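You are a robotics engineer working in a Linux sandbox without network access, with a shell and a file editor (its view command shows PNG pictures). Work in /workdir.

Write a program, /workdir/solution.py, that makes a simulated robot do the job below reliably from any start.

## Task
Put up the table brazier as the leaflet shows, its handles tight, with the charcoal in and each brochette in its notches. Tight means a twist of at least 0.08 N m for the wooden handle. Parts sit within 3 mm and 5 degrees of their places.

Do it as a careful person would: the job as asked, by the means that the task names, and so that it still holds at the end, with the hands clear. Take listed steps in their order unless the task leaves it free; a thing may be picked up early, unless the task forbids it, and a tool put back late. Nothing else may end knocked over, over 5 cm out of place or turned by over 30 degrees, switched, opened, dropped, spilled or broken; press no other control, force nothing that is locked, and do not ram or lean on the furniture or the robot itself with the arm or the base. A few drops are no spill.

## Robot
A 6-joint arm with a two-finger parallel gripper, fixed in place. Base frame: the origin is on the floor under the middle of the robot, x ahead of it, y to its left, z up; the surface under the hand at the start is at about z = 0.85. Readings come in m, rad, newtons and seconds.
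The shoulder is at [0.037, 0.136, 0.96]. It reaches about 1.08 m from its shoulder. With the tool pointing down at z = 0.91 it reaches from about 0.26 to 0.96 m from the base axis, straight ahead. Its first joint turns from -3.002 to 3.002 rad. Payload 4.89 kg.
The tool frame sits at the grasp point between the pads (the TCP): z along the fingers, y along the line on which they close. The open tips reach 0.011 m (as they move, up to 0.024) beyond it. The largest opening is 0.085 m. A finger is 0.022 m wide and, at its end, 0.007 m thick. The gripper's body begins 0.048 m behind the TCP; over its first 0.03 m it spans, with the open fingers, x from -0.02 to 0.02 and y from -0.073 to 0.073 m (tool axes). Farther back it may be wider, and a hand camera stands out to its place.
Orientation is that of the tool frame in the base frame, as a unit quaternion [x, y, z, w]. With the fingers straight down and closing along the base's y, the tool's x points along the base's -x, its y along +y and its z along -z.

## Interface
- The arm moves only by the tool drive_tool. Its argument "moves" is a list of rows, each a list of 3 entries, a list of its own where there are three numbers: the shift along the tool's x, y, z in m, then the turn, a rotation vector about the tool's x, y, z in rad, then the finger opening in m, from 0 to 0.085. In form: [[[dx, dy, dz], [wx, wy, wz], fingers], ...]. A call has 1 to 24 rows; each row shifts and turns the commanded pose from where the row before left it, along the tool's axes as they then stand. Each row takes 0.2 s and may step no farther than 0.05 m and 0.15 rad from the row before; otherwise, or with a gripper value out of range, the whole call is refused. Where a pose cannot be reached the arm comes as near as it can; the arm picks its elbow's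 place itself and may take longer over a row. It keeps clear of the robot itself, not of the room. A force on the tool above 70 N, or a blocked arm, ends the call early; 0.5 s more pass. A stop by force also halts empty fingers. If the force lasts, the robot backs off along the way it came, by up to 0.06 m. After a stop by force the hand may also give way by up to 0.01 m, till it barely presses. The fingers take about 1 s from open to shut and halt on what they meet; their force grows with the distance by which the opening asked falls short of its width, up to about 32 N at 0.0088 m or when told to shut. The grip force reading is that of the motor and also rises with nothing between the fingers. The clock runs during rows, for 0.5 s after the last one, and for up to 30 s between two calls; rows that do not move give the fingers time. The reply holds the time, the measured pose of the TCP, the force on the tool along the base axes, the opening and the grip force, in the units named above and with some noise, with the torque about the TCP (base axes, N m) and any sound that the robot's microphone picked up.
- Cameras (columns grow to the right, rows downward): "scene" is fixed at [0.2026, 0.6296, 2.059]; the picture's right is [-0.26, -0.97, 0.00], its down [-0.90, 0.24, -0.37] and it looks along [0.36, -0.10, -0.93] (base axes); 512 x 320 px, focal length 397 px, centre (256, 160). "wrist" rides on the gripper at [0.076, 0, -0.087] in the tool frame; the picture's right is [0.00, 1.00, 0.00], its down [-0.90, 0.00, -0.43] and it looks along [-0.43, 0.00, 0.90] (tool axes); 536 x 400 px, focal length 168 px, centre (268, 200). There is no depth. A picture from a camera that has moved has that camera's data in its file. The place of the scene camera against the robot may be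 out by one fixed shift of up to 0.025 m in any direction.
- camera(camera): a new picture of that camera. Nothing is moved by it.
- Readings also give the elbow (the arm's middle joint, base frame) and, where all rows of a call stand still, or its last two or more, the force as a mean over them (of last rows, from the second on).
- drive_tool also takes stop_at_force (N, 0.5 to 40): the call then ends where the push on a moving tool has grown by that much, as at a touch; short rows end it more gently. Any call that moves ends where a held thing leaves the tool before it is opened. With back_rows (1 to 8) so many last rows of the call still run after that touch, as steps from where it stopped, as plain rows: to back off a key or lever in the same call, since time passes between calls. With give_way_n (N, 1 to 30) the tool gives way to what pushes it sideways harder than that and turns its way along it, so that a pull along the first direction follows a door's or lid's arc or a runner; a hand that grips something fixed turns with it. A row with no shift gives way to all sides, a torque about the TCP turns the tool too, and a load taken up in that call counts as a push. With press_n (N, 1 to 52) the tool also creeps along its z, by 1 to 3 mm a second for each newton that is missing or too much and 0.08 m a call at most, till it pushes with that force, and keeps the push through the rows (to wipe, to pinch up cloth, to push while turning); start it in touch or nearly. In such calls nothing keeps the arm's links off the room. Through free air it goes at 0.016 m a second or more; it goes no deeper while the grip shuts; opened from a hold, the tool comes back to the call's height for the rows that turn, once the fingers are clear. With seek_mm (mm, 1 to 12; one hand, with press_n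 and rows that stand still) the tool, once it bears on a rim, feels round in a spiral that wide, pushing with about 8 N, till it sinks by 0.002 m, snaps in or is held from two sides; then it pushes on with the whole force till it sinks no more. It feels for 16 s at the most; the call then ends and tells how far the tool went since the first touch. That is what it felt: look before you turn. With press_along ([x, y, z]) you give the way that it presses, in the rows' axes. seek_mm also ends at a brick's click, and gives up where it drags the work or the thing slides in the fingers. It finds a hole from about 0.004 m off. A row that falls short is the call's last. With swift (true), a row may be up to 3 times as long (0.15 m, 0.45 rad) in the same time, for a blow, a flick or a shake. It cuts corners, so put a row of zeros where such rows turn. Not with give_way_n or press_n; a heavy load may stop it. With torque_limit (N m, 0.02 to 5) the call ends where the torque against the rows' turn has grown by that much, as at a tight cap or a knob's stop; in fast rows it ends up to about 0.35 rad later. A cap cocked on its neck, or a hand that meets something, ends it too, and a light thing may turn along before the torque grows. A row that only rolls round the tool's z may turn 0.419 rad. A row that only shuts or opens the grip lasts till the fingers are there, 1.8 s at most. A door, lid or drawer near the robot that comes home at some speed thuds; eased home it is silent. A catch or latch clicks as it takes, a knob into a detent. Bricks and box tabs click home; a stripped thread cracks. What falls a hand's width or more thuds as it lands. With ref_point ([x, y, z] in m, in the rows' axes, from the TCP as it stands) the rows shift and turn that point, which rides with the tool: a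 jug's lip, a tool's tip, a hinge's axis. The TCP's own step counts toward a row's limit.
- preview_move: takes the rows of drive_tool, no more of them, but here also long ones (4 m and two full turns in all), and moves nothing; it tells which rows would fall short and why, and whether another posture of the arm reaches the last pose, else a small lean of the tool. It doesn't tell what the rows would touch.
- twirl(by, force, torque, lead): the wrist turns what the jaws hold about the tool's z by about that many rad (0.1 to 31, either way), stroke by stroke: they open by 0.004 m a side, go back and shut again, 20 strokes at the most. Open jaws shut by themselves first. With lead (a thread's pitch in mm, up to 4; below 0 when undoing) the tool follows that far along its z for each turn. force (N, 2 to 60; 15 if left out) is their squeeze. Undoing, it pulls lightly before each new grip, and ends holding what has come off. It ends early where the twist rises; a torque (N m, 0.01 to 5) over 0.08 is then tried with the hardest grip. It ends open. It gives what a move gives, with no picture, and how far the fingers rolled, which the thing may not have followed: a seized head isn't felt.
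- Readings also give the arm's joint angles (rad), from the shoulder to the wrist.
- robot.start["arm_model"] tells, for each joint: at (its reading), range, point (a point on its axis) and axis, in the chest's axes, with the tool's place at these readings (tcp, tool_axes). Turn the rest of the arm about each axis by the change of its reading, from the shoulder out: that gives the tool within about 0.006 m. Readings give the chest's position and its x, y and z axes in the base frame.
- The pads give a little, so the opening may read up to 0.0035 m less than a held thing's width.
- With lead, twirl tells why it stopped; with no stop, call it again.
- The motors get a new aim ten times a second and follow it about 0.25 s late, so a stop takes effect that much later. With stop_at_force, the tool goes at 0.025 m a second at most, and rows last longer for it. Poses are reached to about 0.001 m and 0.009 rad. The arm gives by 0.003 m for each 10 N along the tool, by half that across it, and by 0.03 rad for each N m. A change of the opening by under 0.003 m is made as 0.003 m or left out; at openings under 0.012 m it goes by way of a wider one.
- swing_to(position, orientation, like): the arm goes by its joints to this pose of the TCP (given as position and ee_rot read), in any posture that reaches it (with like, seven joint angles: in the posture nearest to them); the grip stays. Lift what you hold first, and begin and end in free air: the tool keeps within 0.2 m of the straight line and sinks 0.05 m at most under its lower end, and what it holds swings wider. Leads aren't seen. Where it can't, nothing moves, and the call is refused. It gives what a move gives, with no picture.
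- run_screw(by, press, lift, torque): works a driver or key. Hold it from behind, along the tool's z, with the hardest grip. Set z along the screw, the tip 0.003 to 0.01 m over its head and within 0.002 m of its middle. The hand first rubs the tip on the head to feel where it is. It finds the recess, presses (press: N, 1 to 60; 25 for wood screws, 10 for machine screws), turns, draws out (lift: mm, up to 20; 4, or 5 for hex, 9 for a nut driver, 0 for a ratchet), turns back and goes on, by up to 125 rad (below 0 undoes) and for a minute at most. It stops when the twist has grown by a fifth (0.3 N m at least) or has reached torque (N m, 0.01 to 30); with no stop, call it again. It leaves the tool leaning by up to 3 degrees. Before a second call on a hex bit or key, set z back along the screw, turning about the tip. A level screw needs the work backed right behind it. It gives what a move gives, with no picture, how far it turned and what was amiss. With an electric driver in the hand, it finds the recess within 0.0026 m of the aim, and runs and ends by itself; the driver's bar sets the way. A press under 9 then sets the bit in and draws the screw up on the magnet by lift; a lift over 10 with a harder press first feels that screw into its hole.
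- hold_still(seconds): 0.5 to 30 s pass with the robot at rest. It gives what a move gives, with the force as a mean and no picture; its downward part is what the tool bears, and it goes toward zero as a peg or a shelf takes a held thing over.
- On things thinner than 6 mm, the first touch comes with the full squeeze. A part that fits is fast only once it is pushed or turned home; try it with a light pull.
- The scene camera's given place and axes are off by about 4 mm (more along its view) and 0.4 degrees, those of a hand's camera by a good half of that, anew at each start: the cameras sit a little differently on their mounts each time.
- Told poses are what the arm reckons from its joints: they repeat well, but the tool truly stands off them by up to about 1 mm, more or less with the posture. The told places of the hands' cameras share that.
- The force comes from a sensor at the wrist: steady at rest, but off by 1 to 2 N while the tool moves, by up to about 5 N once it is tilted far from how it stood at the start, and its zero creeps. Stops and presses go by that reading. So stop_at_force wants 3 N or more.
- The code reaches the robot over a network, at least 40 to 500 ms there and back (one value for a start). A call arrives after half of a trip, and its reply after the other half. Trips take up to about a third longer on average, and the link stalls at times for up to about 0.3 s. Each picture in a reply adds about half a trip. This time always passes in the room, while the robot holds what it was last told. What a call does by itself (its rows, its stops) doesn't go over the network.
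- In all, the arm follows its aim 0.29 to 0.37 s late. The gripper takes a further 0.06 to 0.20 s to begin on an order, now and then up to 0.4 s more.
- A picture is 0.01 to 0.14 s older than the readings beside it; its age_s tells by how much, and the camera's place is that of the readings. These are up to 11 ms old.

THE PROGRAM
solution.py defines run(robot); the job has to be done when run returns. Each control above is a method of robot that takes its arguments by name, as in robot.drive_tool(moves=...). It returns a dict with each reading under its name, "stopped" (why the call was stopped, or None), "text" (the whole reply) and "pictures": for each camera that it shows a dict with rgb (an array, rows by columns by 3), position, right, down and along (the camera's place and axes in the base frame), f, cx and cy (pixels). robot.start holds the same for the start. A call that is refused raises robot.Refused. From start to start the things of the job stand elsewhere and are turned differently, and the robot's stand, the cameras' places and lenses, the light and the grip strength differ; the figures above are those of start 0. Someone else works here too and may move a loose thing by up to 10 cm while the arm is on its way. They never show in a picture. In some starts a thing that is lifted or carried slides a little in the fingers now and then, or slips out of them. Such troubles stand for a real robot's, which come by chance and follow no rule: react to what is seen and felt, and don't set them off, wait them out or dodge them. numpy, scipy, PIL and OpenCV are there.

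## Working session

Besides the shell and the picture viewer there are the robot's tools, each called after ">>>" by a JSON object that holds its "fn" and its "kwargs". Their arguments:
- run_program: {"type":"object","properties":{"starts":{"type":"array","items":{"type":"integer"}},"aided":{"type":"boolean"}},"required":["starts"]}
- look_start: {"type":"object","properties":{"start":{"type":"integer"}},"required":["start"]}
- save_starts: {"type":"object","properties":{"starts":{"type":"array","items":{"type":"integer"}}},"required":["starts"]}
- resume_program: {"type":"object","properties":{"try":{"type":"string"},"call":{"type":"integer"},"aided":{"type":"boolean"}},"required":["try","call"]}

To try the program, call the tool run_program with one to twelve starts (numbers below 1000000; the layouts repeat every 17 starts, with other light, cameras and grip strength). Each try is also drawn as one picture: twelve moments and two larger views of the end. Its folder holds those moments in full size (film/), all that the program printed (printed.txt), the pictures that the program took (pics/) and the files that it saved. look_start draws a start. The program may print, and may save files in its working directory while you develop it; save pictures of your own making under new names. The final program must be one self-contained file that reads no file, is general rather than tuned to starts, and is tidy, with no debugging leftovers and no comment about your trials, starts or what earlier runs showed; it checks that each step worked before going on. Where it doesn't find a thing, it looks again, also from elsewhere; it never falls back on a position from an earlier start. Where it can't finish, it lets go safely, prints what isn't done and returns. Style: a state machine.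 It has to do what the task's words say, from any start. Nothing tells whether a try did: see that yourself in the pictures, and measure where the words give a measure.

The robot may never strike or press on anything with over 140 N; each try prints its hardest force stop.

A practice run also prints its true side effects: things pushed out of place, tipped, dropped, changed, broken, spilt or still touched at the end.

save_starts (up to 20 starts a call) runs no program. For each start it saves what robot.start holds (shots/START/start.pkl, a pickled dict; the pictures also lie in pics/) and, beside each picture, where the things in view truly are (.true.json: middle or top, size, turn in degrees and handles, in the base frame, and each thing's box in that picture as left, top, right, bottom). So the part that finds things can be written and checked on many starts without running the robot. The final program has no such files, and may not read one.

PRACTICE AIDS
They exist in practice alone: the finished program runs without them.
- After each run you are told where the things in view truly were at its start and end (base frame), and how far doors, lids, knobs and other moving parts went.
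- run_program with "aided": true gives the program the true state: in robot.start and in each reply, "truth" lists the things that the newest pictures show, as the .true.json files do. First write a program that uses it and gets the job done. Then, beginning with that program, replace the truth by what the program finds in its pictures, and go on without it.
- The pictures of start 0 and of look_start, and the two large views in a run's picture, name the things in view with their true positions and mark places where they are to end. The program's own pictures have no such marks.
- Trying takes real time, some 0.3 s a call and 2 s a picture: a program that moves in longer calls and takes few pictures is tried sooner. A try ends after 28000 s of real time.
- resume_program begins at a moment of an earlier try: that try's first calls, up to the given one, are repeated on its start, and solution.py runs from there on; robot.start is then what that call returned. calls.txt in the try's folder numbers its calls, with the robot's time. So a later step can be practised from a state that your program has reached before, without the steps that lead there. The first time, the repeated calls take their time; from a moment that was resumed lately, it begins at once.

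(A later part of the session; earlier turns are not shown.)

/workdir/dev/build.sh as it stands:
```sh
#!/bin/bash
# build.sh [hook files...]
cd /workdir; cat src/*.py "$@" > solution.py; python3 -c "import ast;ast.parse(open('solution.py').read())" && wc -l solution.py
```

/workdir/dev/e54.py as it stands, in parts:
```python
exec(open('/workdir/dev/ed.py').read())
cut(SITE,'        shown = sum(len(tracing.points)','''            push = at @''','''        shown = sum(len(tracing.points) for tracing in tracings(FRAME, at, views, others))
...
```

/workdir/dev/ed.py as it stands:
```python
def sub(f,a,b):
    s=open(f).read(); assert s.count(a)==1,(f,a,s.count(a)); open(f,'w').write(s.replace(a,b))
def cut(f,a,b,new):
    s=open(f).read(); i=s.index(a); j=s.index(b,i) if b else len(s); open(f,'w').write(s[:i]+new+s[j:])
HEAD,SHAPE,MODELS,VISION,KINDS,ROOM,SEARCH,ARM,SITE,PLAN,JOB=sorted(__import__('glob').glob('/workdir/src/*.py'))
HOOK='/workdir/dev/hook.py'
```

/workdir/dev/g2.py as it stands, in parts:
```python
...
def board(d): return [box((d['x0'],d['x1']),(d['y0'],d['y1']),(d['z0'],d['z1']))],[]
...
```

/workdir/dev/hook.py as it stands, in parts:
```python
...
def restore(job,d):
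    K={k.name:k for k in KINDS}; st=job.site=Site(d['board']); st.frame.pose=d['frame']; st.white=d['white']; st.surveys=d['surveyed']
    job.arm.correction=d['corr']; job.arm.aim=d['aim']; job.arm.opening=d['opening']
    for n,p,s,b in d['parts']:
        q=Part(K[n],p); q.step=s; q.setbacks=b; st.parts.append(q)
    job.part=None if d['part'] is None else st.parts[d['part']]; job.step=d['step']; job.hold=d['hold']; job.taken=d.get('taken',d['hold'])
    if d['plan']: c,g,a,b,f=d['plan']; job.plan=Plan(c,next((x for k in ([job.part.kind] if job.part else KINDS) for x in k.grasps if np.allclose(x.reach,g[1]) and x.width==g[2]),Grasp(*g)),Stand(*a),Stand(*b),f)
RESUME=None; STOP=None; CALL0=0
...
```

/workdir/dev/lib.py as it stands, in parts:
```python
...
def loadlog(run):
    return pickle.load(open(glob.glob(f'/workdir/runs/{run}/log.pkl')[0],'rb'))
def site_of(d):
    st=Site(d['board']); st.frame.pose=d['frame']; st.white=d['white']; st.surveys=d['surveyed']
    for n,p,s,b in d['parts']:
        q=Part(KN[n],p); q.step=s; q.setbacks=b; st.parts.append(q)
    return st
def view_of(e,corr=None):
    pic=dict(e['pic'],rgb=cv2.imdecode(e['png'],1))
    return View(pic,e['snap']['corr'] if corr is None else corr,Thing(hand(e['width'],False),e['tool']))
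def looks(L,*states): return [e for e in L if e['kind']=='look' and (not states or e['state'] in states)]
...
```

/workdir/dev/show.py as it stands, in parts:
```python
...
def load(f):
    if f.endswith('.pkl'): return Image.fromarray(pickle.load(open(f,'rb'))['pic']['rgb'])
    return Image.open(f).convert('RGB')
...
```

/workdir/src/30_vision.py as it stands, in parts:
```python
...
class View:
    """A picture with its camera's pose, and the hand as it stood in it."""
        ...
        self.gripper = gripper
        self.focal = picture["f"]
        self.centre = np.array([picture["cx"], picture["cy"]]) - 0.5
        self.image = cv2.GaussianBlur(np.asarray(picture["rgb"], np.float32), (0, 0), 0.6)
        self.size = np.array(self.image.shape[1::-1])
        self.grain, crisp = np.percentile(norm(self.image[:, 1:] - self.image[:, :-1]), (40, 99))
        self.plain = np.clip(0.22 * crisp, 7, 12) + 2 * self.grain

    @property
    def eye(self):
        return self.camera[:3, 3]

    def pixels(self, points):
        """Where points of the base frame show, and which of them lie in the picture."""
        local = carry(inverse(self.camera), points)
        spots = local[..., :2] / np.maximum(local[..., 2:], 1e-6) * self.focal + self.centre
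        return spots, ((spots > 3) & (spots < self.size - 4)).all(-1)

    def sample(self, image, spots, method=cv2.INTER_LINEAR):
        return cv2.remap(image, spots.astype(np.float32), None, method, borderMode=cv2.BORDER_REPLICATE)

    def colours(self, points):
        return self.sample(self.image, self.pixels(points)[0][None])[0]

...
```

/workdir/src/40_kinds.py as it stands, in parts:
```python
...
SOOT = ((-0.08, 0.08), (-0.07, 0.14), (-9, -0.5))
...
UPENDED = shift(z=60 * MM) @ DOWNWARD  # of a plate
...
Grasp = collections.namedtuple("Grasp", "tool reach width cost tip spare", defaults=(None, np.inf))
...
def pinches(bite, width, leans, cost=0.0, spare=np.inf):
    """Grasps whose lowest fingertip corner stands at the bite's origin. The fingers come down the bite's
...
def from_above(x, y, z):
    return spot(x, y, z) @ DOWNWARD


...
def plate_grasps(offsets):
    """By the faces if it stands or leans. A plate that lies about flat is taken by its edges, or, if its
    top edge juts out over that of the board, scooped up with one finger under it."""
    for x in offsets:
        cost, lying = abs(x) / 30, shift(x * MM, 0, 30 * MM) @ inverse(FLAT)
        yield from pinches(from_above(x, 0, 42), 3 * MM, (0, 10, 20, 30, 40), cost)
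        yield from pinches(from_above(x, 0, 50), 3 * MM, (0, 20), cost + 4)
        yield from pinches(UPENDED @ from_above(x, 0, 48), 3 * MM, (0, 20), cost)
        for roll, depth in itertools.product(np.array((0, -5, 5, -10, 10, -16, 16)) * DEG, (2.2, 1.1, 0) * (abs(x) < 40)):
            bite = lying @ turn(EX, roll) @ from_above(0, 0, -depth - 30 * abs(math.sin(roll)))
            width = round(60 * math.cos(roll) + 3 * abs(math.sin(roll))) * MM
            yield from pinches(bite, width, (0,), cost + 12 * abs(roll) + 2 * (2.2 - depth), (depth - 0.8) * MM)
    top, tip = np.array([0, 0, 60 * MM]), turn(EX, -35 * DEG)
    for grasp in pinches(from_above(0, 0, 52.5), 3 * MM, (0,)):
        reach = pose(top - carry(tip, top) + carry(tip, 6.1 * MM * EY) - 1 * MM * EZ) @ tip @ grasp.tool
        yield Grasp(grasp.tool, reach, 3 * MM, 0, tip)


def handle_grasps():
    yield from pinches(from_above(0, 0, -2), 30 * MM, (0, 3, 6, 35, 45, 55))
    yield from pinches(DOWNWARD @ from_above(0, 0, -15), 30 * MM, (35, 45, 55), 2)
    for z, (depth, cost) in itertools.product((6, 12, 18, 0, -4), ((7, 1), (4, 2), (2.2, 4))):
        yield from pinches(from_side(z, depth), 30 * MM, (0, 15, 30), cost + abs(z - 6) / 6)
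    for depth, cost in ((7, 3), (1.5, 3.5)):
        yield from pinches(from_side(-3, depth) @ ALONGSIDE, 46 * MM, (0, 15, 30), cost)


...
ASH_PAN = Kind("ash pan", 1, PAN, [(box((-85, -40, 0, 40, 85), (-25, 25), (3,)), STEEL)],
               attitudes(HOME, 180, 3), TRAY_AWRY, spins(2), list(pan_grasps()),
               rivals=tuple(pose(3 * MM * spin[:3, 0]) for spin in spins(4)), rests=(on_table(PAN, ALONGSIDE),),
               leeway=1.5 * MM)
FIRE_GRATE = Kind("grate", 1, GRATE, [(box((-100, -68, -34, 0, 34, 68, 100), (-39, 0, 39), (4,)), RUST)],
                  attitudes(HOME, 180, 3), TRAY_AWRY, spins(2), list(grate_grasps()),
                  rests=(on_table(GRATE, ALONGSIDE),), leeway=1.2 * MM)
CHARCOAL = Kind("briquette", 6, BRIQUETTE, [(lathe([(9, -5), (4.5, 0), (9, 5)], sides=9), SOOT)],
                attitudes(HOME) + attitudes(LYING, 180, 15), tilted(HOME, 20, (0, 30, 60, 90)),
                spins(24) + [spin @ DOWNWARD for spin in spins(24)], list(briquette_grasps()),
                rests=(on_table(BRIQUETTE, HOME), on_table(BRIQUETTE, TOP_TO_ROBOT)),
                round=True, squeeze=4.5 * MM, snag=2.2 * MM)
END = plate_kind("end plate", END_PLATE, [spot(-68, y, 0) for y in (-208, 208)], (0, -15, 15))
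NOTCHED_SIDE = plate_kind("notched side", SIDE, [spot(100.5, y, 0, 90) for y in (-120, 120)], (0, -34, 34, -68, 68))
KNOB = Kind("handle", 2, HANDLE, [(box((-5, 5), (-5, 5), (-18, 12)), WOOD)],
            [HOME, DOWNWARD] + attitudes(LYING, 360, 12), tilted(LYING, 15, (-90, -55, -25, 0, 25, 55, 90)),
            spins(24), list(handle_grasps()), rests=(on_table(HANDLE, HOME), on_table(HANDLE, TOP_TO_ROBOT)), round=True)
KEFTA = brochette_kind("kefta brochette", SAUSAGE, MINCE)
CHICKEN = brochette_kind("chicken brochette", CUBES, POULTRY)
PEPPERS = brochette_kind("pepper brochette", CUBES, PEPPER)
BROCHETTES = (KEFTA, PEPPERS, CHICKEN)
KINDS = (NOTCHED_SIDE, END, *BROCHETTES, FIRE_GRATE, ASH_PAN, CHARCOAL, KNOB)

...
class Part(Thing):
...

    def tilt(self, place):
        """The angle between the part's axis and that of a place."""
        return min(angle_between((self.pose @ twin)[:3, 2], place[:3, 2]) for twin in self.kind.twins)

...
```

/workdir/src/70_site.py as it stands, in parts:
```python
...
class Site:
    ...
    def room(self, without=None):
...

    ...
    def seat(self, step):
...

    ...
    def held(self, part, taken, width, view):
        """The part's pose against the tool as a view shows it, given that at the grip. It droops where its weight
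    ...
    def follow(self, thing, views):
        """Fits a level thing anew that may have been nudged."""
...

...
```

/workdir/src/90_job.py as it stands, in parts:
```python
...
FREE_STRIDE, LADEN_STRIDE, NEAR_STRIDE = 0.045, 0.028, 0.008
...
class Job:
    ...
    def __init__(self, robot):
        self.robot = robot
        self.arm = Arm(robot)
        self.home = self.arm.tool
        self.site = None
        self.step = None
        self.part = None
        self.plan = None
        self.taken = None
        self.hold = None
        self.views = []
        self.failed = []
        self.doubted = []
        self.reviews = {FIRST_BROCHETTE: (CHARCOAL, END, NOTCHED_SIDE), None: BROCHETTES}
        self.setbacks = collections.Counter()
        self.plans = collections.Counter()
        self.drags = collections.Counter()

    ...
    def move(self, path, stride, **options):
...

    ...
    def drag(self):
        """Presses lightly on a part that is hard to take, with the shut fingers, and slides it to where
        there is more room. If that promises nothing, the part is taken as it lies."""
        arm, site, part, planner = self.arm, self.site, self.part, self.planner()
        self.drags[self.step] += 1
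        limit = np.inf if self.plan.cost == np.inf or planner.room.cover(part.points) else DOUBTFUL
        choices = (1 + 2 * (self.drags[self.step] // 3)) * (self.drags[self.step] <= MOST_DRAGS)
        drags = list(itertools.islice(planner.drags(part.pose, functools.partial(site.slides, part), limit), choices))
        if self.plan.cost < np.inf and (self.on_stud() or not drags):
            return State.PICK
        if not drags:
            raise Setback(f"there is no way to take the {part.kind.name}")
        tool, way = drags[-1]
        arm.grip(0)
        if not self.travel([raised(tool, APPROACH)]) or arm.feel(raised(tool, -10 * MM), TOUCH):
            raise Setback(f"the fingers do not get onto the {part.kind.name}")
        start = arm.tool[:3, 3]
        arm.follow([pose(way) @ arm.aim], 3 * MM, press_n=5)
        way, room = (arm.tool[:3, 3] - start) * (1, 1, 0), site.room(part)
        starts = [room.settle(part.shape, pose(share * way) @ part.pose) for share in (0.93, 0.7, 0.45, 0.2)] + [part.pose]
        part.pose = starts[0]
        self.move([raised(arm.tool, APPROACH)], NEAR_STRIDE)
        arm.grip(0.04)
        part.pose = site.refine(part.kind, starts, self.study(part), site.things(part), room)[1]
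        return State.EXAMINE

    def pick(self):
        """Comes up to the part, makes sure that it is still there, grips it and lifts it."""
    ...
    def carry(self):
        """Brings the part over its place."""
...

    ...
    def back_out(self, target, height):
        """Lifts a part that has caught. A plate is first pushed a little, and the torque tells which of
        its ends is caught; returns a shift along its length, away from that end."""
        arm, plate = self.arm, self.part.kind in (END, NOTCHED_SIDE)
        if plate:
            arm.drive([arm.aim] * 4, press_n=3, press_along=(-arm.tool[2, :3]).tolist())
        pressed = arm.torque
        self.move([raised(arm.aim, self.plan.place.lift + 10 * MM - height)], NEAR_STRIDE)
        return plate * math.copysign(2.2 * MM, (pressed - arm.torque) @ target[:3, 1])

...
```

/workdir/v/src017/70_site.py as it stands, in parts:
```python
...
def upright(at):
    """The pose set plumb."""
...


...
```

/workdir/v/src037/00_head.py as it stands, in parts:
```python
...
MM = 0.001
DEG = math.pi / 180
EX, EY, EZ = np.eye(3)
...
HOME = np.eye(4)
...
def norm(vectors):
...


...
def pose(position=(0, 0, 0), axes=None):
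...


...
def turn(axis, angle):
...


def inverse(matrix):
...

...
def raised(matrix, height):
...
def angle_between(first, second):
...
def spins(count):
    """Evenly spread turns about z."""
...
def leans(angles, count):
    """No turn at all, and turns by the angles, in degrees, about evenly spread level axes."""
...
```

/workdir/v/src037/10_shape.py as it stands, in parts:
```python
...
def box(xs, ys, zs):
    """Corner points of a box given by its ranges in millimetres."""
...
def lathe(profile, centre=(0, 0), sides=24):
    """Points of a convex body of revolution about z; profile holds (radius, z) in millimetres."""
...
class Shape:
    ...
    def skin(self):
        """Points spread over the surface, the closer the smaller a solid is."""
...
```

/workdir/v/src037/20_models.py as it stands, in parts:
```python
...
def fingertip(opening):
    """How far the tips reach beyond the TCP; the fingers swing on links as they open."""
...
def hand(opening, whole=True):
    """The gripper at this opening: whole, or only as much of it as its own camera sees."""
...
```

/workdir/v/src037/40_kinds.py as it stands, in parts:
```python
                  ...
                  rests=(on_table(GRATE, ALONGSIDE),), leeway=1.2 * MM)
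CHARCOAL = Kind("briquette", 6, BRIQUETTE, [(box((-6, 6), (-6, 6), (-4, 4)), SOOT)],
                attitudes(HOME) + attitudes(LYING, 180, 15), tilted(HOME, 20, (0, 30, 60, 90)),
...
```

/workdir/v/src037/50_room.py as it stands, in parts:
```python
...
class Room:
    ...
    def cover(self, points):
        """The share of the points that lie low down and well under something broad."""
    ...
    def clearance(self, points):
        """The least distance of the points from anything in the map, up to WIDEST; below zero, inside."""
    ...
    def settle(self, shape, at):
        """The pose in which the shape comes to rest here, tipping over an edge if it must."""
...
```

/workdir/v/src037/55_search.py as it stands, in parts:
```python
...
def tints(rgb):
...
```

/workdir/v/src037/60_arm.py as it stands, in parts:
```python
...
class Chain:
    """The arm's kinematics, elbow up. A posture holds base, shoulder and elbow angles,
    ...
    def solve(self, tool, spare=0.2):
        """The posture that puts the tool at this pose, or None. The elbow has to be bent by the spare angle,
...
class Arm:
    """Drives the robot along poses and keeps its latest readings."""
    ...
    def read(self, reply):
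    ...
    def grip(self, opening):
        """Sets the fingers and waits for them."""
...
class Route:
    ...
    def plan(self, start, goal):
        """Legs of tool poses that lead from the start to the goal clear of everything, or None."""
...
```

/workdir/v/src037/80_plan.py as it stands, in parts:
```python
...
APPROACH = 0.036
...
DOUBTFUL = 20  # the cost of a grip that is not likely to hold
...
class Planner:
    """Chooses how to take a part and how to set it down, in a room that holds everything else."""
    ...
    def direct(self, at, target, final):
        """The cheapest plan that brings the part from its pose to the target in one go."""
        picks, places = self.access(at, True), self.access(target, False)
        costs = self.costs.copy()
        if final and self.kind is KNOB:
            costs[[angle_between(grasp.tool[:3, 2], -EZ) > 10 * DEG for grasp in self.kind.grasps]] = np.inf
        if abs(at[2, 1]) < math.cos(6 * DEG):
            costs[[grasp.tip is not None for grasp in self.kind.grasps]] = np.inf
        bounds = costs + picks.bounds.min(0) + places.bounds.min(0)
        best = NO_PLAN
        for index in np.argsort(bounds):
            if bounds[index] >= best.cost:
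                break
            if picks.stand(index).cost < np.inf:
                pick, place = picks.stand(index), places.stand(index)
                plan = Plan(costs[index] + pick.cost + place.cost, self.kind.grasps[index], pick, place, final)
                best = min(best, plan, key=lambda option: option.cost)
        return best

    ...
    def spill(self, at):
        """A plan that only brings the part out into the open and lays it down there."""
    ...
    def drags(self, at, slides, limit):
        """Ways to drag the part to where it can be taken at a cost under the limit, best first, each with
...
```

```bash
cd /workdir && grep -m2 survey runs/032_start69/verbose.txt runs/031_start60/verbose.txt; grep "step 1[23] handle" runs/031_start60/verbose.txt | cut -c1-120 | head; python3 - <<'E'
exec(open('/workdir/dev/lib.py').read())
np.set_printoptions(precision=0)
for run in ('032_start69','031_start60'):
    L=loadlog(run); e=[x for x in L if x['kind']=='state' and x['state']=='CHOOSE'][0]; st=site_of(e['snap']); B=inverse(st.board.pose)
    print(run,[(p.kind.name[:2],(carry(B,p.middle)*1e3).astype(int).tolist()) for p in st.parts if p.kind in (CHARCOAL,KNOB)])
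    T={}
    for x in looks(L,'SURVEY')[:10]:
        for t in x['truth']:
            if 'briq' in t['name'] or 'handle' in t['name']: T[tuple(np.round(t['centre'],2))]=(t['name'][-6:],(carry(B,t['centre'])*1e3).astype(int).tolist())
    print('  true',list(T.values()))
E
```

```text
runs/032_start69/verbose.txt:survey 39 [('briquette', 1)] [641.8 365.1 891.9] t 423
runs/032_start69/verbose.txt:survey 215 [] [641.8 365.1 891.9] t 966
runs/031_start60/verbose.txt:survey 39 [] [741.5 364.5 891.5] t 551
runs/031_start60/verbose.txt:survey 169 [] [741.7 364.7 891.4] t 972
597 step 12 handle [-102.8 -263.2   15.4] tilt 93 merit 0.58 plan 7.5 lean 33 final 0  t 2584
608 step 12 handle [-156.4 -341.1    3.2] tilt 92 merit 0.76 plan 5.4 lean 37 final 0  t 2615
634 step 12 handle [-169.9 -279.7   12.2] tilt 1 merit 0.73 plan 0.3 lean 0 final 1  t 2672
664 step 13 handle [-102.9 -263.4   16.2] tilt 93 merit 0.58 plan 7.3 lean 34 final 0  t 2835
674 step 13 handle [-102.7 -263.5   15.9] tilt 93 merit 0.59 plan 6.4 lean 5 final 0  t 2872
695 step 13 handle [-167.7 -242.4    3.2] tilt 92 merit 0.75 plan 5.5 lean 37 final 0  t 2936
718 step 13 handle [-171.  -240.4   10.9] tilt 0 merit 0.67 plan 0.4 lean 0 final 1  t 2997
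032_start69 [('br', [-164, 102, -1]), ('br', [-158, -71, -1]), ('br', [-99, -89, 10]), ('br', [-90, 16, 11]), ('br', [-134, -153, 3]), ('ha', [-194, -407, 3]), ('ha', [-103, -243, 15])]
  true [('quette', [-164, 102, -1]), ('quette', [-158, -71, -1]), ('quette', [-90, 15, 10]), ('quette', [-99, -90, 10]), ('quette', [-134, -153, 3]), ('quette', [133, 52, 4])]
031_start60 [('br', [-184, -67, -1]), ('br', [-195, 24, -1]), ('br', [-175, -140, 0]), ('br', [-99, 90, 11]), ('br', [-92, 135, 10]), ('br', [-138, 11, 2]), ('ha', [-156, -341, 3]), ('ha', [226, -198, 24])]
  true [('quette', [-92, 135, 10]), ('quette', [-99, 90, 10]), ('quette', [-138, 12, 2]), ('quette', [-195, 25, -1]), ('quette', [-184, -66, -1]), ('quette', [-175, -140, -1])]
```

```bash
cd /workdir && cat > dev/t82.py <<'E'
exec(open('/workdir/dev/lib.py').read())
import os
np.set_printoptions(precision=2)
rows=[]
fs=[(int(s),f'shots/{s}/pics/000_wrist.png') for s in os.listdir('shots') if int(s)>=1000]+[(s,f'runs/037_start{s}/pics/000_wrist.png') for s in range(84,96)]
for s,f in sorted(fs):
    j=json.load(open(f.replace('.png','.json'))); j['rgb']=np.array(Image.open(f).convert('RGB')); v=View(j)
    g=v.image.mean(-1); d1=np.abs(g[:,1:]-g[:,:-1]); d3=np.abs(g[:,4:]-g[:,:-4]); m=d3>np.percentile(d3,98.5)
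    sharp=np.median(np.max([d1[:,k:k+d3.shape[1]] for k in range(4)],0)[m]/d3[m])
    pts=np.array([(x,y,.85) for x in np.arange(.36,.46,.02) for y in np.arange(-.1,.6,.03)]); ok=v.pixels(pts)[1]&(v.pixels(pts)[0][:,1]<260)
    tab=np.median(v.colours(pts)[ok],0) if ok.sum()>3 else np.percentile(v.image.reshape(-1,3),85,axis=0)
    hi=np.percentile(g,90); t=tints(tab)
    rows.append((s,s%17,sharp,v.grain,hi,np.percentile(g,50),t[0],t[1],(j['rgb'].max(-1)>250).mean()*100))
A=np.array(rows); names='sharp grain hi mid red blue clip'.split()
for k,n in enumerate(names):
    o=np.argsort(A[:,k+2]); print(n,'low',[(int(A[i,0]),round(A[i,k+2],2).item()) for i in o[:5]],'high',[(int(A[i,0]),round(A[i,k+2],2).item()) for i in o[-5:]])
print(A[A[:,0]==92])
E
python3 dev/t82.py; cat dev/drop.py
```

```text
sharp low [(92, 0.35), (1010, 0.36), (1034, 0.38), (1050, 0.38), (1049, 0.38)] high [(1014, 0.57), (95, 0.58), (1054, 0.58), (94, 0.58), (1051, 0.59)]
grain low [(1057, 0.74), (1031, 0.78), (1039, 0.79), (1010, 0.8), (1003, 0.8)] high [(1001, 1.88), (1019, 1.94), (1042, 1.94), (92, 2.07), (1034, 2.23)]
hi low [(1004, 123.28), (1000, 130.44), (1036, 131.78), (1018, 134.87), (1037, 135.37)] high [(1015, 193.94), (1005, 198.45), (1030, 201.81), (1034, 208.3), (1025, 209.13)]
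mid low [(1000, 69.48), (1036, 69.71), (1019, 72.52), (1004, 74.44), (1046, 75.37)] high [(1056, 129.39), (1006, 129.53), (1005, 131.97), (1025, 136.21), (1034, 137.07)]
red low [(1045, 0.07), (1040, 0.07), (1039, 0.07), (1055, 0.09), (1035, 0.09)] high [(1023, 0.17), (1007, 0.17), (1034, 0.19), (88, 0.22), (1041, 0.27)]
blue low [(1041, -0.32), (1003, -0.19), (1054, -0.19), (1004, -0.19), (1036, -0.19)] high [(85, -0.11), (1040, -0.11), (1044, -0.1), (1045, -0.1), (1015, -0.08)]
clip low [(91, 0.0), (1000, 0.0), (1016, 0.0), (1004, 0.0), (1038, 0.0)] high [(1032, 3.28), (1015, 4.01), (1030, 4.51), (1034, 5.65), (1025, 7.93)]
[[ 92.     7.     0.35   2.07 168.65 103.25   0.15  -0.14   0.24]]


# ======== dev: drop things on purpose at random moments
import random
_move=Job.move; _pick=Job.pick; _D=dict(seen=set(),left=None,rng=None)
def _pick2(self):
    r=_D['rng']=_D['rng'] or random.Random(repr(self.robot.start['position'])+SEED); _D['left']=None
    if self.step not in _D['seen'] and self.plan.final:
        _D['seen'].add(self.step)
        if r.random()<(PLATE if 8<=self.step<=11 else OTHER): _D['left']=r.choice([r.uniform(.015,.08),r.uniform(.05,.25),r.uniform(.05,.4)])
    return _pick(self)
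def _move2(self,path,stride,**o):
    if self.hold is None or _D['left'] is None: return _move(self,path,stride,**o)
    fine=[blend(a,b,k/8) for a,b in zip([self.arm.aim]+list(path),path) for k in range(1,9)]
    d=np.cumsum([norm(a[:3,3]-b[:3,3]) for a,b in zip([self.arm.aim]+fine,fine)])
    if d[-1]<_D['left']: _D['left']-=d[-1]; return _move(self,path,stride,**o)
    _move(self,fine[:int(np.searchsorted(d,_D['left']))+1],stride,**o); _D['left']=None
    a=self.arm; was=a.opening; at=carry(inverse(self.site.board.pose)@a.tool@self.hold,self.part.shape.middle)
    a.grip(a.width+.008); a.follow([raised(a.aim,.012)],.004); a.grip(was)
    raise Setback('DROP at %s'%(at*1e3).astype(int))
Job.move=_move2; Job.pick=_pick2
SEED='d'; PLATE=.3; OTHER=.13
```

```bash
cd /workdir && cat > dev/t83.py <<'E'
exec(open('/workdir/dev/lib.py').read())
# held(): new code against the logged result
from multiprocessing import Pool
def one(run):
    L=loadlog(run); out=[]
    for i,e in enumerate(L):
        if e['kind']!='look' or e['state'] not in ('CARRY','SET') or e['snap']['hold'] is None: continue
        d=e['snap']; nx=L[i+1]['snap']
        if nx['hold'] is None: continue
        st=site_of(d); p=st.parts[d['part']]
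        if p.kind not in (ASH_PAN,FIRE_GRATE,CHARCOAL,END,NOTCHED_SIDE): continue
        v=view_of(e); h=st.held(p,d['taken'],e['width'],v)
        a,b=(carry(e['tool']@x,p.shape.middle) for x in (nx['hold'],h)); f=st.frame.pose[:3,3]; off=np.r_[np.round((f[:2]-(.642,.365))/.025)*.025+(.642,.365),.892]-f
        T=[np.array(t['centre']) for t in e['truth'] or [] if p.kind.name in t['name'] and norm(t['centre']-a)<.02]
        out.append((run,e['call'],p.kind.name,norm(a-b)*1e3,*([norm(x+off-T[0])*1e3 for x in (a,b)] if T else [np.nan]*2)))
    return out
if __name__=='__main__':
    runs=[r.split('/')[-2] for g in sys.argv[1:] for r in sorted(glob.glob(f'/workdir/runs/{g}/log.pkl'))]
    with Pool(2) as pool: R=sum(pool.map(one,runs),[])
    print(len(R),'old/new mean err',np.nanmean([r[4:] for r in R],0))
    for r in R:
        if r[3]>0.7: print(r[:3],np.round(r[3:],1))
E
time OMP_NUM_THREADS=1 timeout 570 python3 dev/t83.py '032_*'
```

```text
359 old/new mean err [0.9935 0.9689]
('032_start68', 248, 'briquette') [1.1 1.  1. ]
('032_start72', 296, 'briquette') [1.8 2.  0.5]
('032_start78', 317, 'briquette') [1.3 0.9 1.6]
('032_start83', 58, 'ash pan') [10.3 14.1  5.9]
real	1m1.881s
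user	1m59.315s
sys	0m0.810s
```

```bash
cd /workdir; cat dev/t60.py; cat dev/res2.py; cat > dev/t84.py <<'E'
exec(open('/workdir/dev/lib.py').read())
np.set_printoptions(precision=1)
run,call=sys.argv[1].split(':'); L=loadlog(run); ch=Chain(L[0]['start'])
e=[x for x in L if x['kind']=='state' and x['call']>=int(call) and x['state']=='DRAG'][0]; d=e['snap']; st=site_of(d); p=st.parts[d['part']]
pl=Planner(ch,st.room(p),p.kind); B=inverse(st.board.pose); shape=p.shape; at=p.pose
print(carry(B@at,box((-109.5,109.5),(0,),(0,60)))*1e3)
print([(q.kind.name[:5],q.step,(carry(B,q.middle)*1e3).astype(int).tolist()) for q in st.parts if q.kind in (END,NOTCHED_SIDE,KNOB)])
for spin in spins(36):
    for way in itertools.takewhile(functools.partial(st.slides,p), np.outer((0.022, 0.045, 0.08, 0.14), spin[:3, 0])):
        moved = pl.room.settle(shape, pose(0.9 * way) @ at)
        print(way*1e3,pl.room.cover(carry(at, shape.skin) + 0.9 * way),pl.direct(moved, raised(moved, 0.05), False).cost)
for (tool,way),_ in zip(pl.drags(at,functools.partial(st.slides,p),np.inf),range(5)): print(way*1e3,carry(B@tool,(0,0,fingertip(0)))*1e3,tool[:3,2]*100)
E
python3 dev/t84.py 032_start78:598
```

```text
exec(open('/workdir/dev/lib.py').read())
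def case(name,s,st,p):
    ch=Chain(pickle.load(open(f'/workdir/shots/{s%17 if s not in (13,14) else 1}/start.pkl','rb'))) if isinstance(s,int) else s; B=inverse(st.board.pose); out=[name,str((carry(B,p.middle)*1e3).astype(int))]; t=time.time()
    step=next(i for i in st.undone() if STEPS[i].kind is p.kind)
    for k in range(5):
        P=Planner(ch,st.room(p),p.kind); cov=P.room.cover(p.points)
        pl=P.plan(p.pose,st.seat(step),p.kind.rests)
        if pl.pick.cost>DOUBTFUL: pl=min(pl,P.spill(p.pose),key=lambda q:q.pick.cost)
        d=next(P.drags(p.pose,functools.partial(st.slides,p),np.inf if cov or pl.cost==np.inf else DOUBTFUL),None) if cov or pl.pick.cost>DOUBTFUL else None
        if d is None:
            out.append('plan %.1f w%.0f off%.0f'%(pl.pick.cost,pl.grasp.width*1e3,pl.grasp.tool[0,3]*1e3) if pl.cost<np.inf else 'NO DRAG cov %.2f'%cov); break
        out.append('%s(%.0f)drag %s'%('cov ' if cov else '',pl.pick.cost,(d[1][:2]*1e3).astype(int))); new=pose(.93*d[1])@p.pose; p.pose=new if P.room.cover(carry(new,p.shape.skin)) else P.room.settle(p.shape,new)
    if len(out)>3 or 'plan' not in out[-1] or 'v' in sys.argv: print(*out,'%.0fs'%(time.time()-t),flush=True)
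if sys.argv[1]=='0':
  for f in sorted(glob.glob('/workdir/v/found/*.pkl')):
    run,call,d,n0=pickle.load(open(f,'rb')); st=site_of(d)
    for p in st.parts[n0:]: case(run+' %d'%call,int(run.split('start')[1]),st,p)
elif sys.argv[1]=='1':
  for run in ('024_start8','024_start4','024_start15'):
    L=loadlog(run); e=next(x for x in L if x['kind']=='state' and x['state']=='EXAMINE' and x['snap']['step']==11)
    for at in [spot(151,y,-10.5,90)@shift(y=30*MM)@FLAT for y in (120,75,-120)]+[spot(139,y,-3.5,90)@turn(EX,-15*DEG)@shift(y=30*MM)@FLAT for y in (120,-120)]+[spot(60,0,1.5,90)@shift(y=30*MM)@FLAT,spot(-88,0,1.5,90)@shift(y=30*MM)@FLAT]:
        st=site_of(e['snap']); p=st.parts[e['snap']['part']]; p.pose=st.board.pose@at; case(run,int(run.split('start')[1]),st,p)
elif sys.argv[1]=='3':
  for rc in [r for r in sys.argv[2:] if r!='v']:
    run,c=rc.split(':'); L=loadlog(run); d=next(e for e in L if e['kind']=='state' and e['state'] in('PICK','DRAG') and e['call']>=int(c))['snap']; st=site_of(d); case(rc,Chain(L[0]['start']),st,st.parts[d['part']])
else:
  for run in [r for r in sys.argv[2:] if r!='v']:
    L=loadlog(run); S=[e for e in L if e['kind']=='state']
    for i,e in enumerate(S):
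        d=e['snap']
        if e['state']=='PICK' and 8<=d['step']<=11 and d['plan'][1][2]>.02:
            rec='RECOVER' in [x['state'] for x in itertools.takewhile(lambda x:x['state'] not in('EXAMINE','CHOOSE','SEARCH'),S[i:])]
            st=site_of(d); case('%s %d %s'%(run,e['call'],'FAIL' if rec else 'ok'),Chain(L[0]['start']),st,st.parts[d['part']]) if run!='v' else 0
# res2.py run:call:STATE:laststep ... -> dev/resume.py (chosen by the arm's pose)
import pickle,sys,zlib,base64
out=[]
for a in sys.argv[1:]:
    run,c,want,last=a.split(':'); L=pickle.load(open(f'/workdir/runs/{run}/log.pkl','rb'))
    e=next(e for e in L if e['kind']=='state' and e['call']>=int(c) and want==e['state'])
    cam=any(x['kind']=='look' and x['call']==e['call'] for x in L)
    out.append((e['snap']['aim'][:3,3].tolist(),base64.b64encode(zlib.compress(pickle.dumps((e['state'],e['snap'])))).decode(),e['call'],int(last))); print(run,'resume at',e['call']-cam,e['state'],e['snap']['step'])
open('/workdir/dev/resume.py','w').write('''
_RS=%r
_run=run
def run(robot):
    global RESUME,CALL0,STOP
    _,RESUME,CALL0,last=min(_RS,key=lambda r:norm(np.array(r[0])-robot.start['position']))
    STOP=lambda job,state: job.step is not None and job.step>last
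    _run(robot)
'''%out)
[[  86.1   95.     4.3]
 [  42.2   94.6   45.2]
 [ 101.7 -123.    19.3]
 [  57.8 -123.3   60.2]]
[('notch', None, [101, 120, 30]), ('end p', 9, [0, -114, 60]), ('handl', None, [-149, -432, 2]), ('handl', None, [-144, -292, 2]), ('end p', 8, [1, 114, 60]), ('notch', None, [71, -14, 32])]
[  3.8 -21.7   0. ] 0.0 1.932654646264728
[  3.8 -21.7   0. ] [ 69.2 -14.   36.9] [   0.    0. -100.]
```

```bash
cd /workdir && cat > /tmp/e.py <<'E'
exec(open('/workdir/dev/ed.py').read())
cut(KINDS,'''    top, tip = np.array([0, 0, 60 * MM])''','''

def handle_grasps''','''    top = np.array([0, 0, 60 * MM])
    for x, (angle, aside), way_up in itertools.product(offsets, ((35, 6.1), (20, 4.8)), (HOME, UPENDED)):
        tip = turn(EX, -angle * DEG)
        askew = pose(top - carry(tip, top) + carry(tip, aside * MM * EY) - 1 * MM * EZ) @ tip
        cost = abs(x) / 30 + 6 * bool(x or way_up is UPENDED)
        for grasp in pinches(from_above(x, 0, 52.5), 3 * MM, (0,)):
            yield Grasp(way_up @ grasp.tool, way_up @ askew @ grasp.tool, 3 * MM, cost, way_up @ tip @ inverse(way_up))
''')
sub(KINDS,'''    """By the faces if it stands or leans. A plate that lies about flat is taken by its edges, or, if its
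    top edge juts out over that of the board, scooped up with one finger under it."""''','''    """By the faces if it stands or leans, by the edges if it lies about flat. Where a long edge
    juts out over what bears it, the plate can also be scooped up with one finger under that edge."""''')
sub(PLAN,'''        if abs(at[2, 1]) < math.cos(6 * DEG):
            costs[[grasp.tip is not None for grasp in self.kind.grasps]] = np.inf
''','''        slope = math.acos(min(abs(at[2, 1]), 1)) / DEG
        costs[[grasp.tip is not None for grasp in self.kind.grasps]] += 0 if slope < 6 else 8 if slope < 58 else np.inf
''')
E
python3 /tmp/e.py; cat > dev/t85.py <<'E'
exec(open('/workdir/dev/lib.py').read())
np.set_printoptions(precision=1)
# plate EXAMINEs where the plate is not upright: old plan against new plan
from multiprocessing import Pool
def one(run):
    L=loadlog(run); ch=Chain(L[0]['start']); out=[]; last=None
    for i,e in enumerate(L):
        d=e['snap']
        if e['kind']!='state' or e['state'] not in('PICK','DRAG') or not 8<=d['step']<=11: continue
        st=site_of(d); p=st.parts[d['part']]; slope=math.acos(min(abs(p.pose[2,1]),1))/DEG
        if slope>80 or (last is not None and norm(last-p.middle)<.005): continue
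        last=p.middle; P=Planner(ch,st.room(p),p.kind); pl=P.plan(p.pose,st.seat(d['step']),p.kind.rests)
        if pl.pick.cost>DOUBTFUL: pl=min(pl,P.spill(p.pose),key=lambda q:q.pick.cost)
        old=d['plan']
        if pl.grasp and pl.grasp.tip is not None and not (old and old[1][4] is not None) or not old:
            out.append('%s:%d %s %s slope %.0f %s | old %s | new %s'%(run,e['call'],e['state'],p.kind.name[:5],slope,(carry(inverse(st.board.pose),p.middle)*1e3).astype(int),old and '%.1f pick %.1f w%.0f'%(old[0],old[2][0],old[1][2]*1e3),
                pl.grasp and '%.1f pick %.1f x%.0f tip %s final %d'%(pl.cost,pl.pick.cost,pl.grasp.tool[0,3]*1e3,pl.grasp.tip is not None and round(math.asin(abs(pl.grasp.tip[1,2]))/DEG),pl.final)))
    return out
if __name__=='__main__':
    runs=[r.split('/')[-2] for g in sys.argv[1:] for r in sorted(glob.glob(f'/workdir/runs/{g}/log.pkl'))]
    for o in Pool(2).imap(one,runs):
        for l in o: print(l,flush=True)
E
time OMP_NUM_THREADS=1 timeout 570 python3 dev/t85.py '032_*' '031_*' '026_*' '028_*'
```

```text
032_start71:376 DRAG end p slope 0 [-64 151   1] | old None | new None
032_start75:455 PICK end p slope 0 [-100  359    1] | old 10.4 pick 1.1 w60 | new 8.8 pick 8.6 x-0 tip 35 final 1
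032_start75:789 DRAG notch slope 0 [ 159 -103  -10] | old None | new None
032_start76:340 DRAG end p slope 0 [ -72 -163    1] | old None | new None
032_start78:594 DRAG notch slope 43 [ 72 -14  31] | old None | new None
032_start80:329 DRAG end p slope 1 [-63 168   2] | old None | new None
031_start56:448 DRAG end p slope 66 [163 551 108] | old None | new None
031_start65:327 DRAG end p slope 0 [-79 157   1] | old None | new None
031_start67:348 DRAG end p slope 0 [-67 161   1] | old None | new None
026_start17:374 DRAG end p slope 18 [ -77 -224   11] | old 0.2 pick 0.1 w3 | new 21.6 pick 3.7 x-15 tip 35 final 0
026_start19:520 DRAG notch slope 20 [ 84 -63  10] | old None | new None
026_start24:420 DRAG notch slope 19 [ 84 -18  11] | old None | new None
026_start24:438 DRAG notch slope 32 [124 -63   4] | old None | new None
026_start24:585 DRAG notch slope 1 [150 -67 -10] | old None | new None
026_start24:747 PICK notch slope 0 [-107  359    1] | old 7.5 pick 1.1 w60 | new 8.9 pick 8.5 x-0 tip 35 final 1
real	0m24.900s
user	0m42.097s
sys	0m2.841s
```

```bash
cd /workdir && cat > dev/t86.py <<'E'
exec(open('/workdir/dev/lib.py').read())
np.set_printoptions(precision=0)
for rc in sys.argv[1:]:
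    run,call=rc.split(':'); L=loadlog(run); ch=Chain(L[0]['start'])
    e=[x for x in L if x['kind']=='state' and x['call']>=int(call) and x['state']=='DRAG'][0]; d=e['snap']; st=site_of(d); p=st.parts[d['part']]; room=st.room(p); B=inverse(st.board.pose)
    print(rc,carry(B@p.pose,box((-109.5,109.5),(0,),(0,60))).reshape(-1)*1e3)
    for tw in p.kind.twins:
        for g in p.kind.grasps:
            if g.tip is None: continue
            T=p.pose@tw@g.reach; sl=angle_between(T[:3,2],-EZ)/DEG
            if sl>60: continue
            pts=carry(T,hand(.017).skin); c=room.clearance(pts[:,None]); k=c.argmin()
            print('  x%4.0f tip %2.0f slant %2.0f clear %5.1f at'%(g.tool[0,3]*1e3,math.asin(abs(g.tip[1,2]))/DEG,sl,c[k]*1e3),carry(B,pts[k])*1e3,'hand',hand(.017).skin[k]*1e3,ch.solve(T,.14) is not None)
E
python3 dev/t86.py 032_start78:598 | awk 'NR==1||NR%2==0'
```

```text
032_start78:598 [  86.   95.    4.   42.   95.   45.  102. -123.   19.   58. -123.   60.]
  x  -0 tip 35 slant 13 clear -24.3 at [37. -5. 47.] hand [ 11. -20.  18.] True
  x  -0 tip 20 slant 27 clear -28.2 at [37. -5. 43.] hand [ 11. -20.  18.] True
  x -34 tip 35 slant 13 clear -23.5 at [34.  7. 48.] hand [-11. -21.  16.] True
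  x -34 tip 20 slant 27 clear -27.9 at [34.  7. 43.] hand [-11. -21.  16.] True
  x  34 tip 35 slant 13 clear  -2.3 at [ 39. -60.  52.] hand [-11. -21.  16.] True
  x  34 tip 20 slant 27 clear -10.3 at [ 36. -61.  60.] hand [-12. -19.   4.] True
  x -68 tip 35 slant 13 clear -34.2 at [37. 63. 37.] hand [ 11. -16.  24.] True
  x -68 tip 20 slant 27 clear -33.1 at [32. 63. 38.] hand [ 11. -20.  18.] True
  x  68 tip 35 slant 13 clear  -3.2 at [ 42. -72.  52.] hand [ 11. -20.  18.] True
  x  68 tip 20 slant 27 clear  -8.9 at [ 34. -77.  62.] hand [  7. -21.   1.] True
```

```bash
cd /workdir && sed -i 's/((35, 6.1), (20, 4.8))/((46, 6.1), (35, 6.1), (20, 4.8))/' src/40_kinds.py && python3 dev/t86.py 032_start78:598 | awk 'NR==1||NR%2==0' | grep -v "tip 20"; OMP_NUM_THREADS=1 timeout 570 python3 dev/t85.py '032_*' '031_*' '026_*' '028_*' | grep -v "new None"; python3 dev/t86.py 026_start19:520 026_start24:420 026_start24:438 | awk '/^0/||NR%2==0' | awk '/^0/||$0!~/clear -[12][0-9]/' | head -30
```

```text
032_start78:598 [  86.   95.    4.   42.   95.   45.  102. -123.   19.   58. -123.   60.]
  x  -0 tip 46 slant  4 clear -21.7 at [36. -4. 49.] hand [ 11. -20.  18.] True
  x  -0 tip 35 slant 13 clear -24.3 at [37. -5. 47.] hand [ 11. -20.  18.] True
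  x -34 tip 46 slant  4 clear -21.6 at [35.  7. 49.] hand [-11. -20.  18.] True
  x -34 tip 35 slant 13 clear -23.5 at [34.  7. 48.] hand [-11. -21.  16.] True
  x  34 tip 46 slant  4 clear  -4.3 at [ 43. -38.  46.] hand [ 11. -16.  24.] True
  x  34 tip 35 slant 13 clear  -2.3 at [ 39. -60.  52.] hand [-11. -21.  16.] True
  x -68 tip 46 slant  4 clear -32.6 at [35. 63. 39.] hand [ 11. -16.  24.] True
  x -68 tip 35 slant 13 clear -34.2 at [37. 63. 37.] hand [ 11. -16.  24.] True
  x  68 tip 46 slant  4 clear  -0.6 at [ 41. -72.  54.] hand [ 11. -20.  18.] True
  x  68 tip 35 slant 13 clear  -3.2 at [ 42. -72.  52.] hand [ 11. -20.  18.] True
032_start75:455 PICK end p slope 0 [-100  359    1] | old 10.4 pick 1.1 w60 | new 5.9 pick 5.8 x-0 tip 46 final 1
026_start17:374 DRAG end p slope 18 [ -77 -224   11] | old 0.2 pick 0.1 w3 | new 20.6 pick 3.3 x0 tip 46 final 0
026_start24:747 PICK notch slope 0 [-107  359    1] | old 7.5 pick 1.1 w60 | new 6.1 pick 5.8 x-0 tip 46 final 1
026_start19:520 [  58. -174.    1.  114. -173.   22.   54.   45.    0.  110.   46.   21.]
  x  -0 tip 46 slant 24 clear   2.0 at [110. -52.  13.] hand [-11.  -8.  24.] False
  x  -0 tip 20 slant 50 clear -349.9 at [258. -52. 100.] hand [  -8.  -40. -147.] False
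  x -34 tip 46 slant 24 clear   6.0 at [111. -86.  13.] hand [-11.  -8.  24.] False
  x -34 tip 20 slant 50 clear -349.8 at [259. -86. 100.] hand [  -8.  -40. -147.] False
  x  34 tip 46 slant 24 clear   1.9 at [110. -29.  13.] hand [-0. -8. 24.] False
  x  34 tip 20 slant 50 clear -350.1 at [258. -18. 100.] hand [  -8.  -40. -147.] False
  x -68 tip 46 slant 24 clear  10.3 at [ 118. -120.   10.] hand [-11. -16.  24.] True
  x -68 tip 20 slant 50 clear -353.1 at [ 255. -118.   97.] hand [ -11.  -39. -141.] False
  x  68 tip 46 slant 24 clear   6.0 at [109.  16.  13.] hand [-11.  -8.  24.] False
  x  68 tip 20 slant 50 clear -350.1 at [258.  -1. 100.] hand [   8.  -40. -147.] False
026_start24:420 [ 113.   91.   21.   56.   91.    1.  113. -128.   21.   57. -128.    2.]
  x   0 tip 46 slant 25 clear   1.5 at [234. -18. 197.] hand [   0.   42. -194.] False
  x   0 tip 20 slant 51 clear -359.0 at [258. -18.  91.] hand [   0.   42. -141.] False
  x  34 tip 46 slant 25 clear   1.5 at [234. -52. 197.] hand [   0.   42. -194.] False
  x  34 tip 20 slant 51 clear -358.9 at [258. -52.  91.] hand [   0.   42. -141.] False
  x -34 tip 46 slant 25 clear   1.9 at [111.  26.  13.] hand [11.  8. 24.] False
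  x -34 tip 20 slant 51 clear -354.6 at [255.  -5.  95.] hand [ -21.   36. -141.] False
  x  68 tip 46 slant 25 clear   1.5 at [234. -86. 197.] hand [   0.   42. -194.] False
  x  68 tip 20 slant 51 clear -358.8 at [258. -86.  91.] hand [   0.   42. -141.] False
  x -68 tip 46 slant 25 clear   1.8 at [111.  60.  13.] hand [11.  8. 24.] False
026_start24:438 [ 151.   46.  -12.  100.   46.   20.  148. -173.  -12.   97. -173.   20.]
  x  -0 tip 46 slant 12 clear -31.9 at [ 51. -77.  58.] hand [-14. -45. -31.] True
  x  -0 tip 35 slant 23 clear -46.3 at [ 53. -77.  44.] hand [-14. -40. -24.] True
  x  -0 tip 20 slant 38 clear -60.4 at [ 53. -67.  30.] hand [ -5. -35. -20.] True
  x -34 tip 46 slant 12 clear -31.3 at [ 51. -43.  58.] hand [-14. -45. -31.] True
  x -34 tip 35 slant 23 clear -46.3 at [ 53. -33.  44.] hand [ -5. -40. -24.] True
  x -34 tip 20 slant 38 clear -60.3 at [ 54. -33.  30.] hand [ -5. -35. -20.] True
  x  34 tip 35 slant 23 clear -46.3 at [  52. -101.   44.] hand [ -5. -40. -24.] True
  x  34 tip 20 slant 38 clear -60.4 at [  53. -101.   30.] hand [ -5. -35. -20.] True
```

```bash
cd /workdir && cp v/src037/80_plan.py src/80_plan.py && cp v/src037/40_kinds.py src/40_kinds.py && cat > /tmp/e.py <<'E'
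exec(open('/workdir/dev/ed.py').read())
sub(KINDS,"[(box((-6, 6), (-6, 6), (-4, 4)), SOOT)]","[(lathe([(9, -5), (4.5, 0), (9, 5)], sides=9), SOOT)]")
sub(KINDS,"BROCHETTES = (KEFTA, PEPPERS, CHICKEN)\n","PLATES = (END, NOTCHED_SIDE)\nBROCHETTES = (KEFTA, PEPPERS, CHICKEN)\n")
sub(KINDS,'''    def tilt(self, place):''','''    @property
    def face(self):
        """The normal of its upper side: slanting for a plate that leans, else taken to be upright."""
        normal = self.pose[:3, 1] * np.sign(self.pose[2, 1])
        return normal if self.kind in PLATES and normal[2] > 0.45 else EZ

    def tilt(self, place):''')
sub(JOB,"arm, plate = self.arm, self.part.kind in (END, NOTCHED_SIDE)","arm, plate = self.arm, self.part.kind in PLATES")
sub(JOB,"(CHARCOAL, END, NOTCHED_SIDE), None","(CHARCOAL, *PLATES), None")
sub(JOB,"3 * MM, press_n=5)","3 * MM, press_n=5, press_along=(-part.face @ arm.tool[:3, :3]).tolist())")
sub(JOB,"        self.move([raised(arm.tool, APPROACH)], NEAR_STRIDE)\n        arm.grip(0.04)","        arm.follow([raised(arm.tool, APPROACH)], NEAR_STRIDE)\n        arm.grip(0.04)")
E
python3 /tmp/e.py; diff -r v/src037 src | grep -c '^[<>]'; python3 dev/res2.py 032_start78:598:DRAG:10; cat >> dev/resume.py <<'E'
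_dr=Arm.drive
def _dr2(self,poses,**o):
    a=self.tool; r=_dr(self,poses,**o)
    if 'press_along' in o or not r: print('drive',list(o),r,(poses[-1][:3,3]-a[:3,3])*1e3,(self.tool[:3,3]-a[:3,3])*1e3,np.array(self.reply['ft_force']),self.reply['stopped'])
    return r
Arm.drive=_dr2
MOST_PLANS=7
E
dev/build.sh dev/hook.py dev/resume.py
```

```text
38
032_start78 resume at 597 DRAG 10
2208 solution.py
```

>>> {"fn": "resume_program", "kwargs": {"try": "032_start78", "call": 597, "aided": true}}

```text
start 78: the program crashed; ended at 1429 s after 0 calls; force stops 0; side effects: none; picture: runs/038_start78/film.png
truly, at the start (base frame, m): brazier frame middle [0.692, 0.365, 0.898], turned -90.0 degrees; ash pan middle [0.697, 0.864, 0.868], turned 98.0 degrees; fire grate middle [0.652, 0.667, 0.873], turned -3.0 degrees; charcoal briquette middle [0.559, 0.521, 0.866], turned -48.0 degrees; charcoal briquette middle [0.592, 0.455, 0.872], turned -90.0 degrees; charcoal briquette middle [0.544, 0.21, 0.864], turned -86.0 degrees; charcoal briquette middle [0.516, 0.309, 0.86], turned -158.0 degrees; charcoal briquette middle [0.495, 0.213, 0.86], turned -64.0 degrees; charcoal briquette middle [0.542, 0.372, 0.86], turned -81.0 degrees; end plate middle [0.624, 0.572, 0.892], turned 0.0 degrees; notched side middle [0.793, 0.485, 0.892], turned -90.0 degrees; end plate middle [0.624, 0.156, 0.892], turned 0.0 degrees; notched side middle [0.793, 0.245, 0.892], turned -90.0 degrees; kefta brochette middle [0.715, 0.113, 0.878], turned -90.0 degrees; chicken brochette middle [0.715, 0.035, 0.878], turned -90.0 degrees; pepper brochette middle [0.715, -0.043, 0.878], turned -90.0 degrees
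truly, at the end (base frame, m): brazier frame middle [0.692, 0.365, 0.898], turned -90.0 degrees; ash pan middle [0.691, 0.365, 0.9], turned 90.0 degrees; fire grate middle [0.692, 0.364, 0.919], turned 90.0 degrees; charcoal briquette middle [0.668, 0.364, 0.922], turned -42.0 degrees; charcoal briquette middle [0.715, 0.364, 0.922], turned -113.0 degrees; charcoal briquette middle [0.67, 0.432, 0.922], turned 24.0 degrees; charcoal briquette middle [0.713, 0.432, 0.922], turned 2.0 degrees; charcoal briquette middle [0.668, 0.296, 0.922], turned -65.0 degrees; charcoal briquette middle [0.716, 0.296, 0.922], turned -82.0 degrees; end plate middle [0.693, 0.479, 0.922], turned 0.0 degrees; notched side middle [0.793, 0.485, 0.892], turned -90.0 degrees; end plate middle [0.691, 0.251, 0.922], turned 0.0 degrees; notched side middle [0.764, 0.351, 0.894], turned -86.0 degrees; kefta brochette middle [0.716, 0.113, 0.878], turned -90.0 degrees; chicken brochette middle [0.716, 0.035, 0.878], turned -90.0 degrees; chicken brochette middle [0.716, -0.004, 0.878], turned -90.0 degrees
end 598 undone [10, 11, 12, 13, 14, 15, 16, 17, 18, 19] t 0
Traceback (most recent call last):
  File "solution.py", line 2201, in run
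    _run(robot)
    ~~~~^^^^^^^
  File "solution.py", line 2178, in run
    try: state=getattr(job,state.name.lower())()
               ~~~~~~~~~~~~~~~~~~~~~~~~~~~~~~~^^
  File "solution.py", line 1875, in drag
    limit = np.inf if self.plan.cost == np.inf or planner.room.cover(part.points) else DOUBTFUL
                      ^^^^^^^^^^^^^^
AttributeError: 'NoneType' object has no attribute 'cost'
```

```bash
cd /workdir && sed -i "s/^    if d\['plan'\]: c,g,a,b,f/    job.plan=NO_PLAN\n    if d['plan']: c,g,a,b,f/" dev/hook.py && dev/build.sh dev/hook.py dev/resume.py
```

```text
2209 solution.py
```

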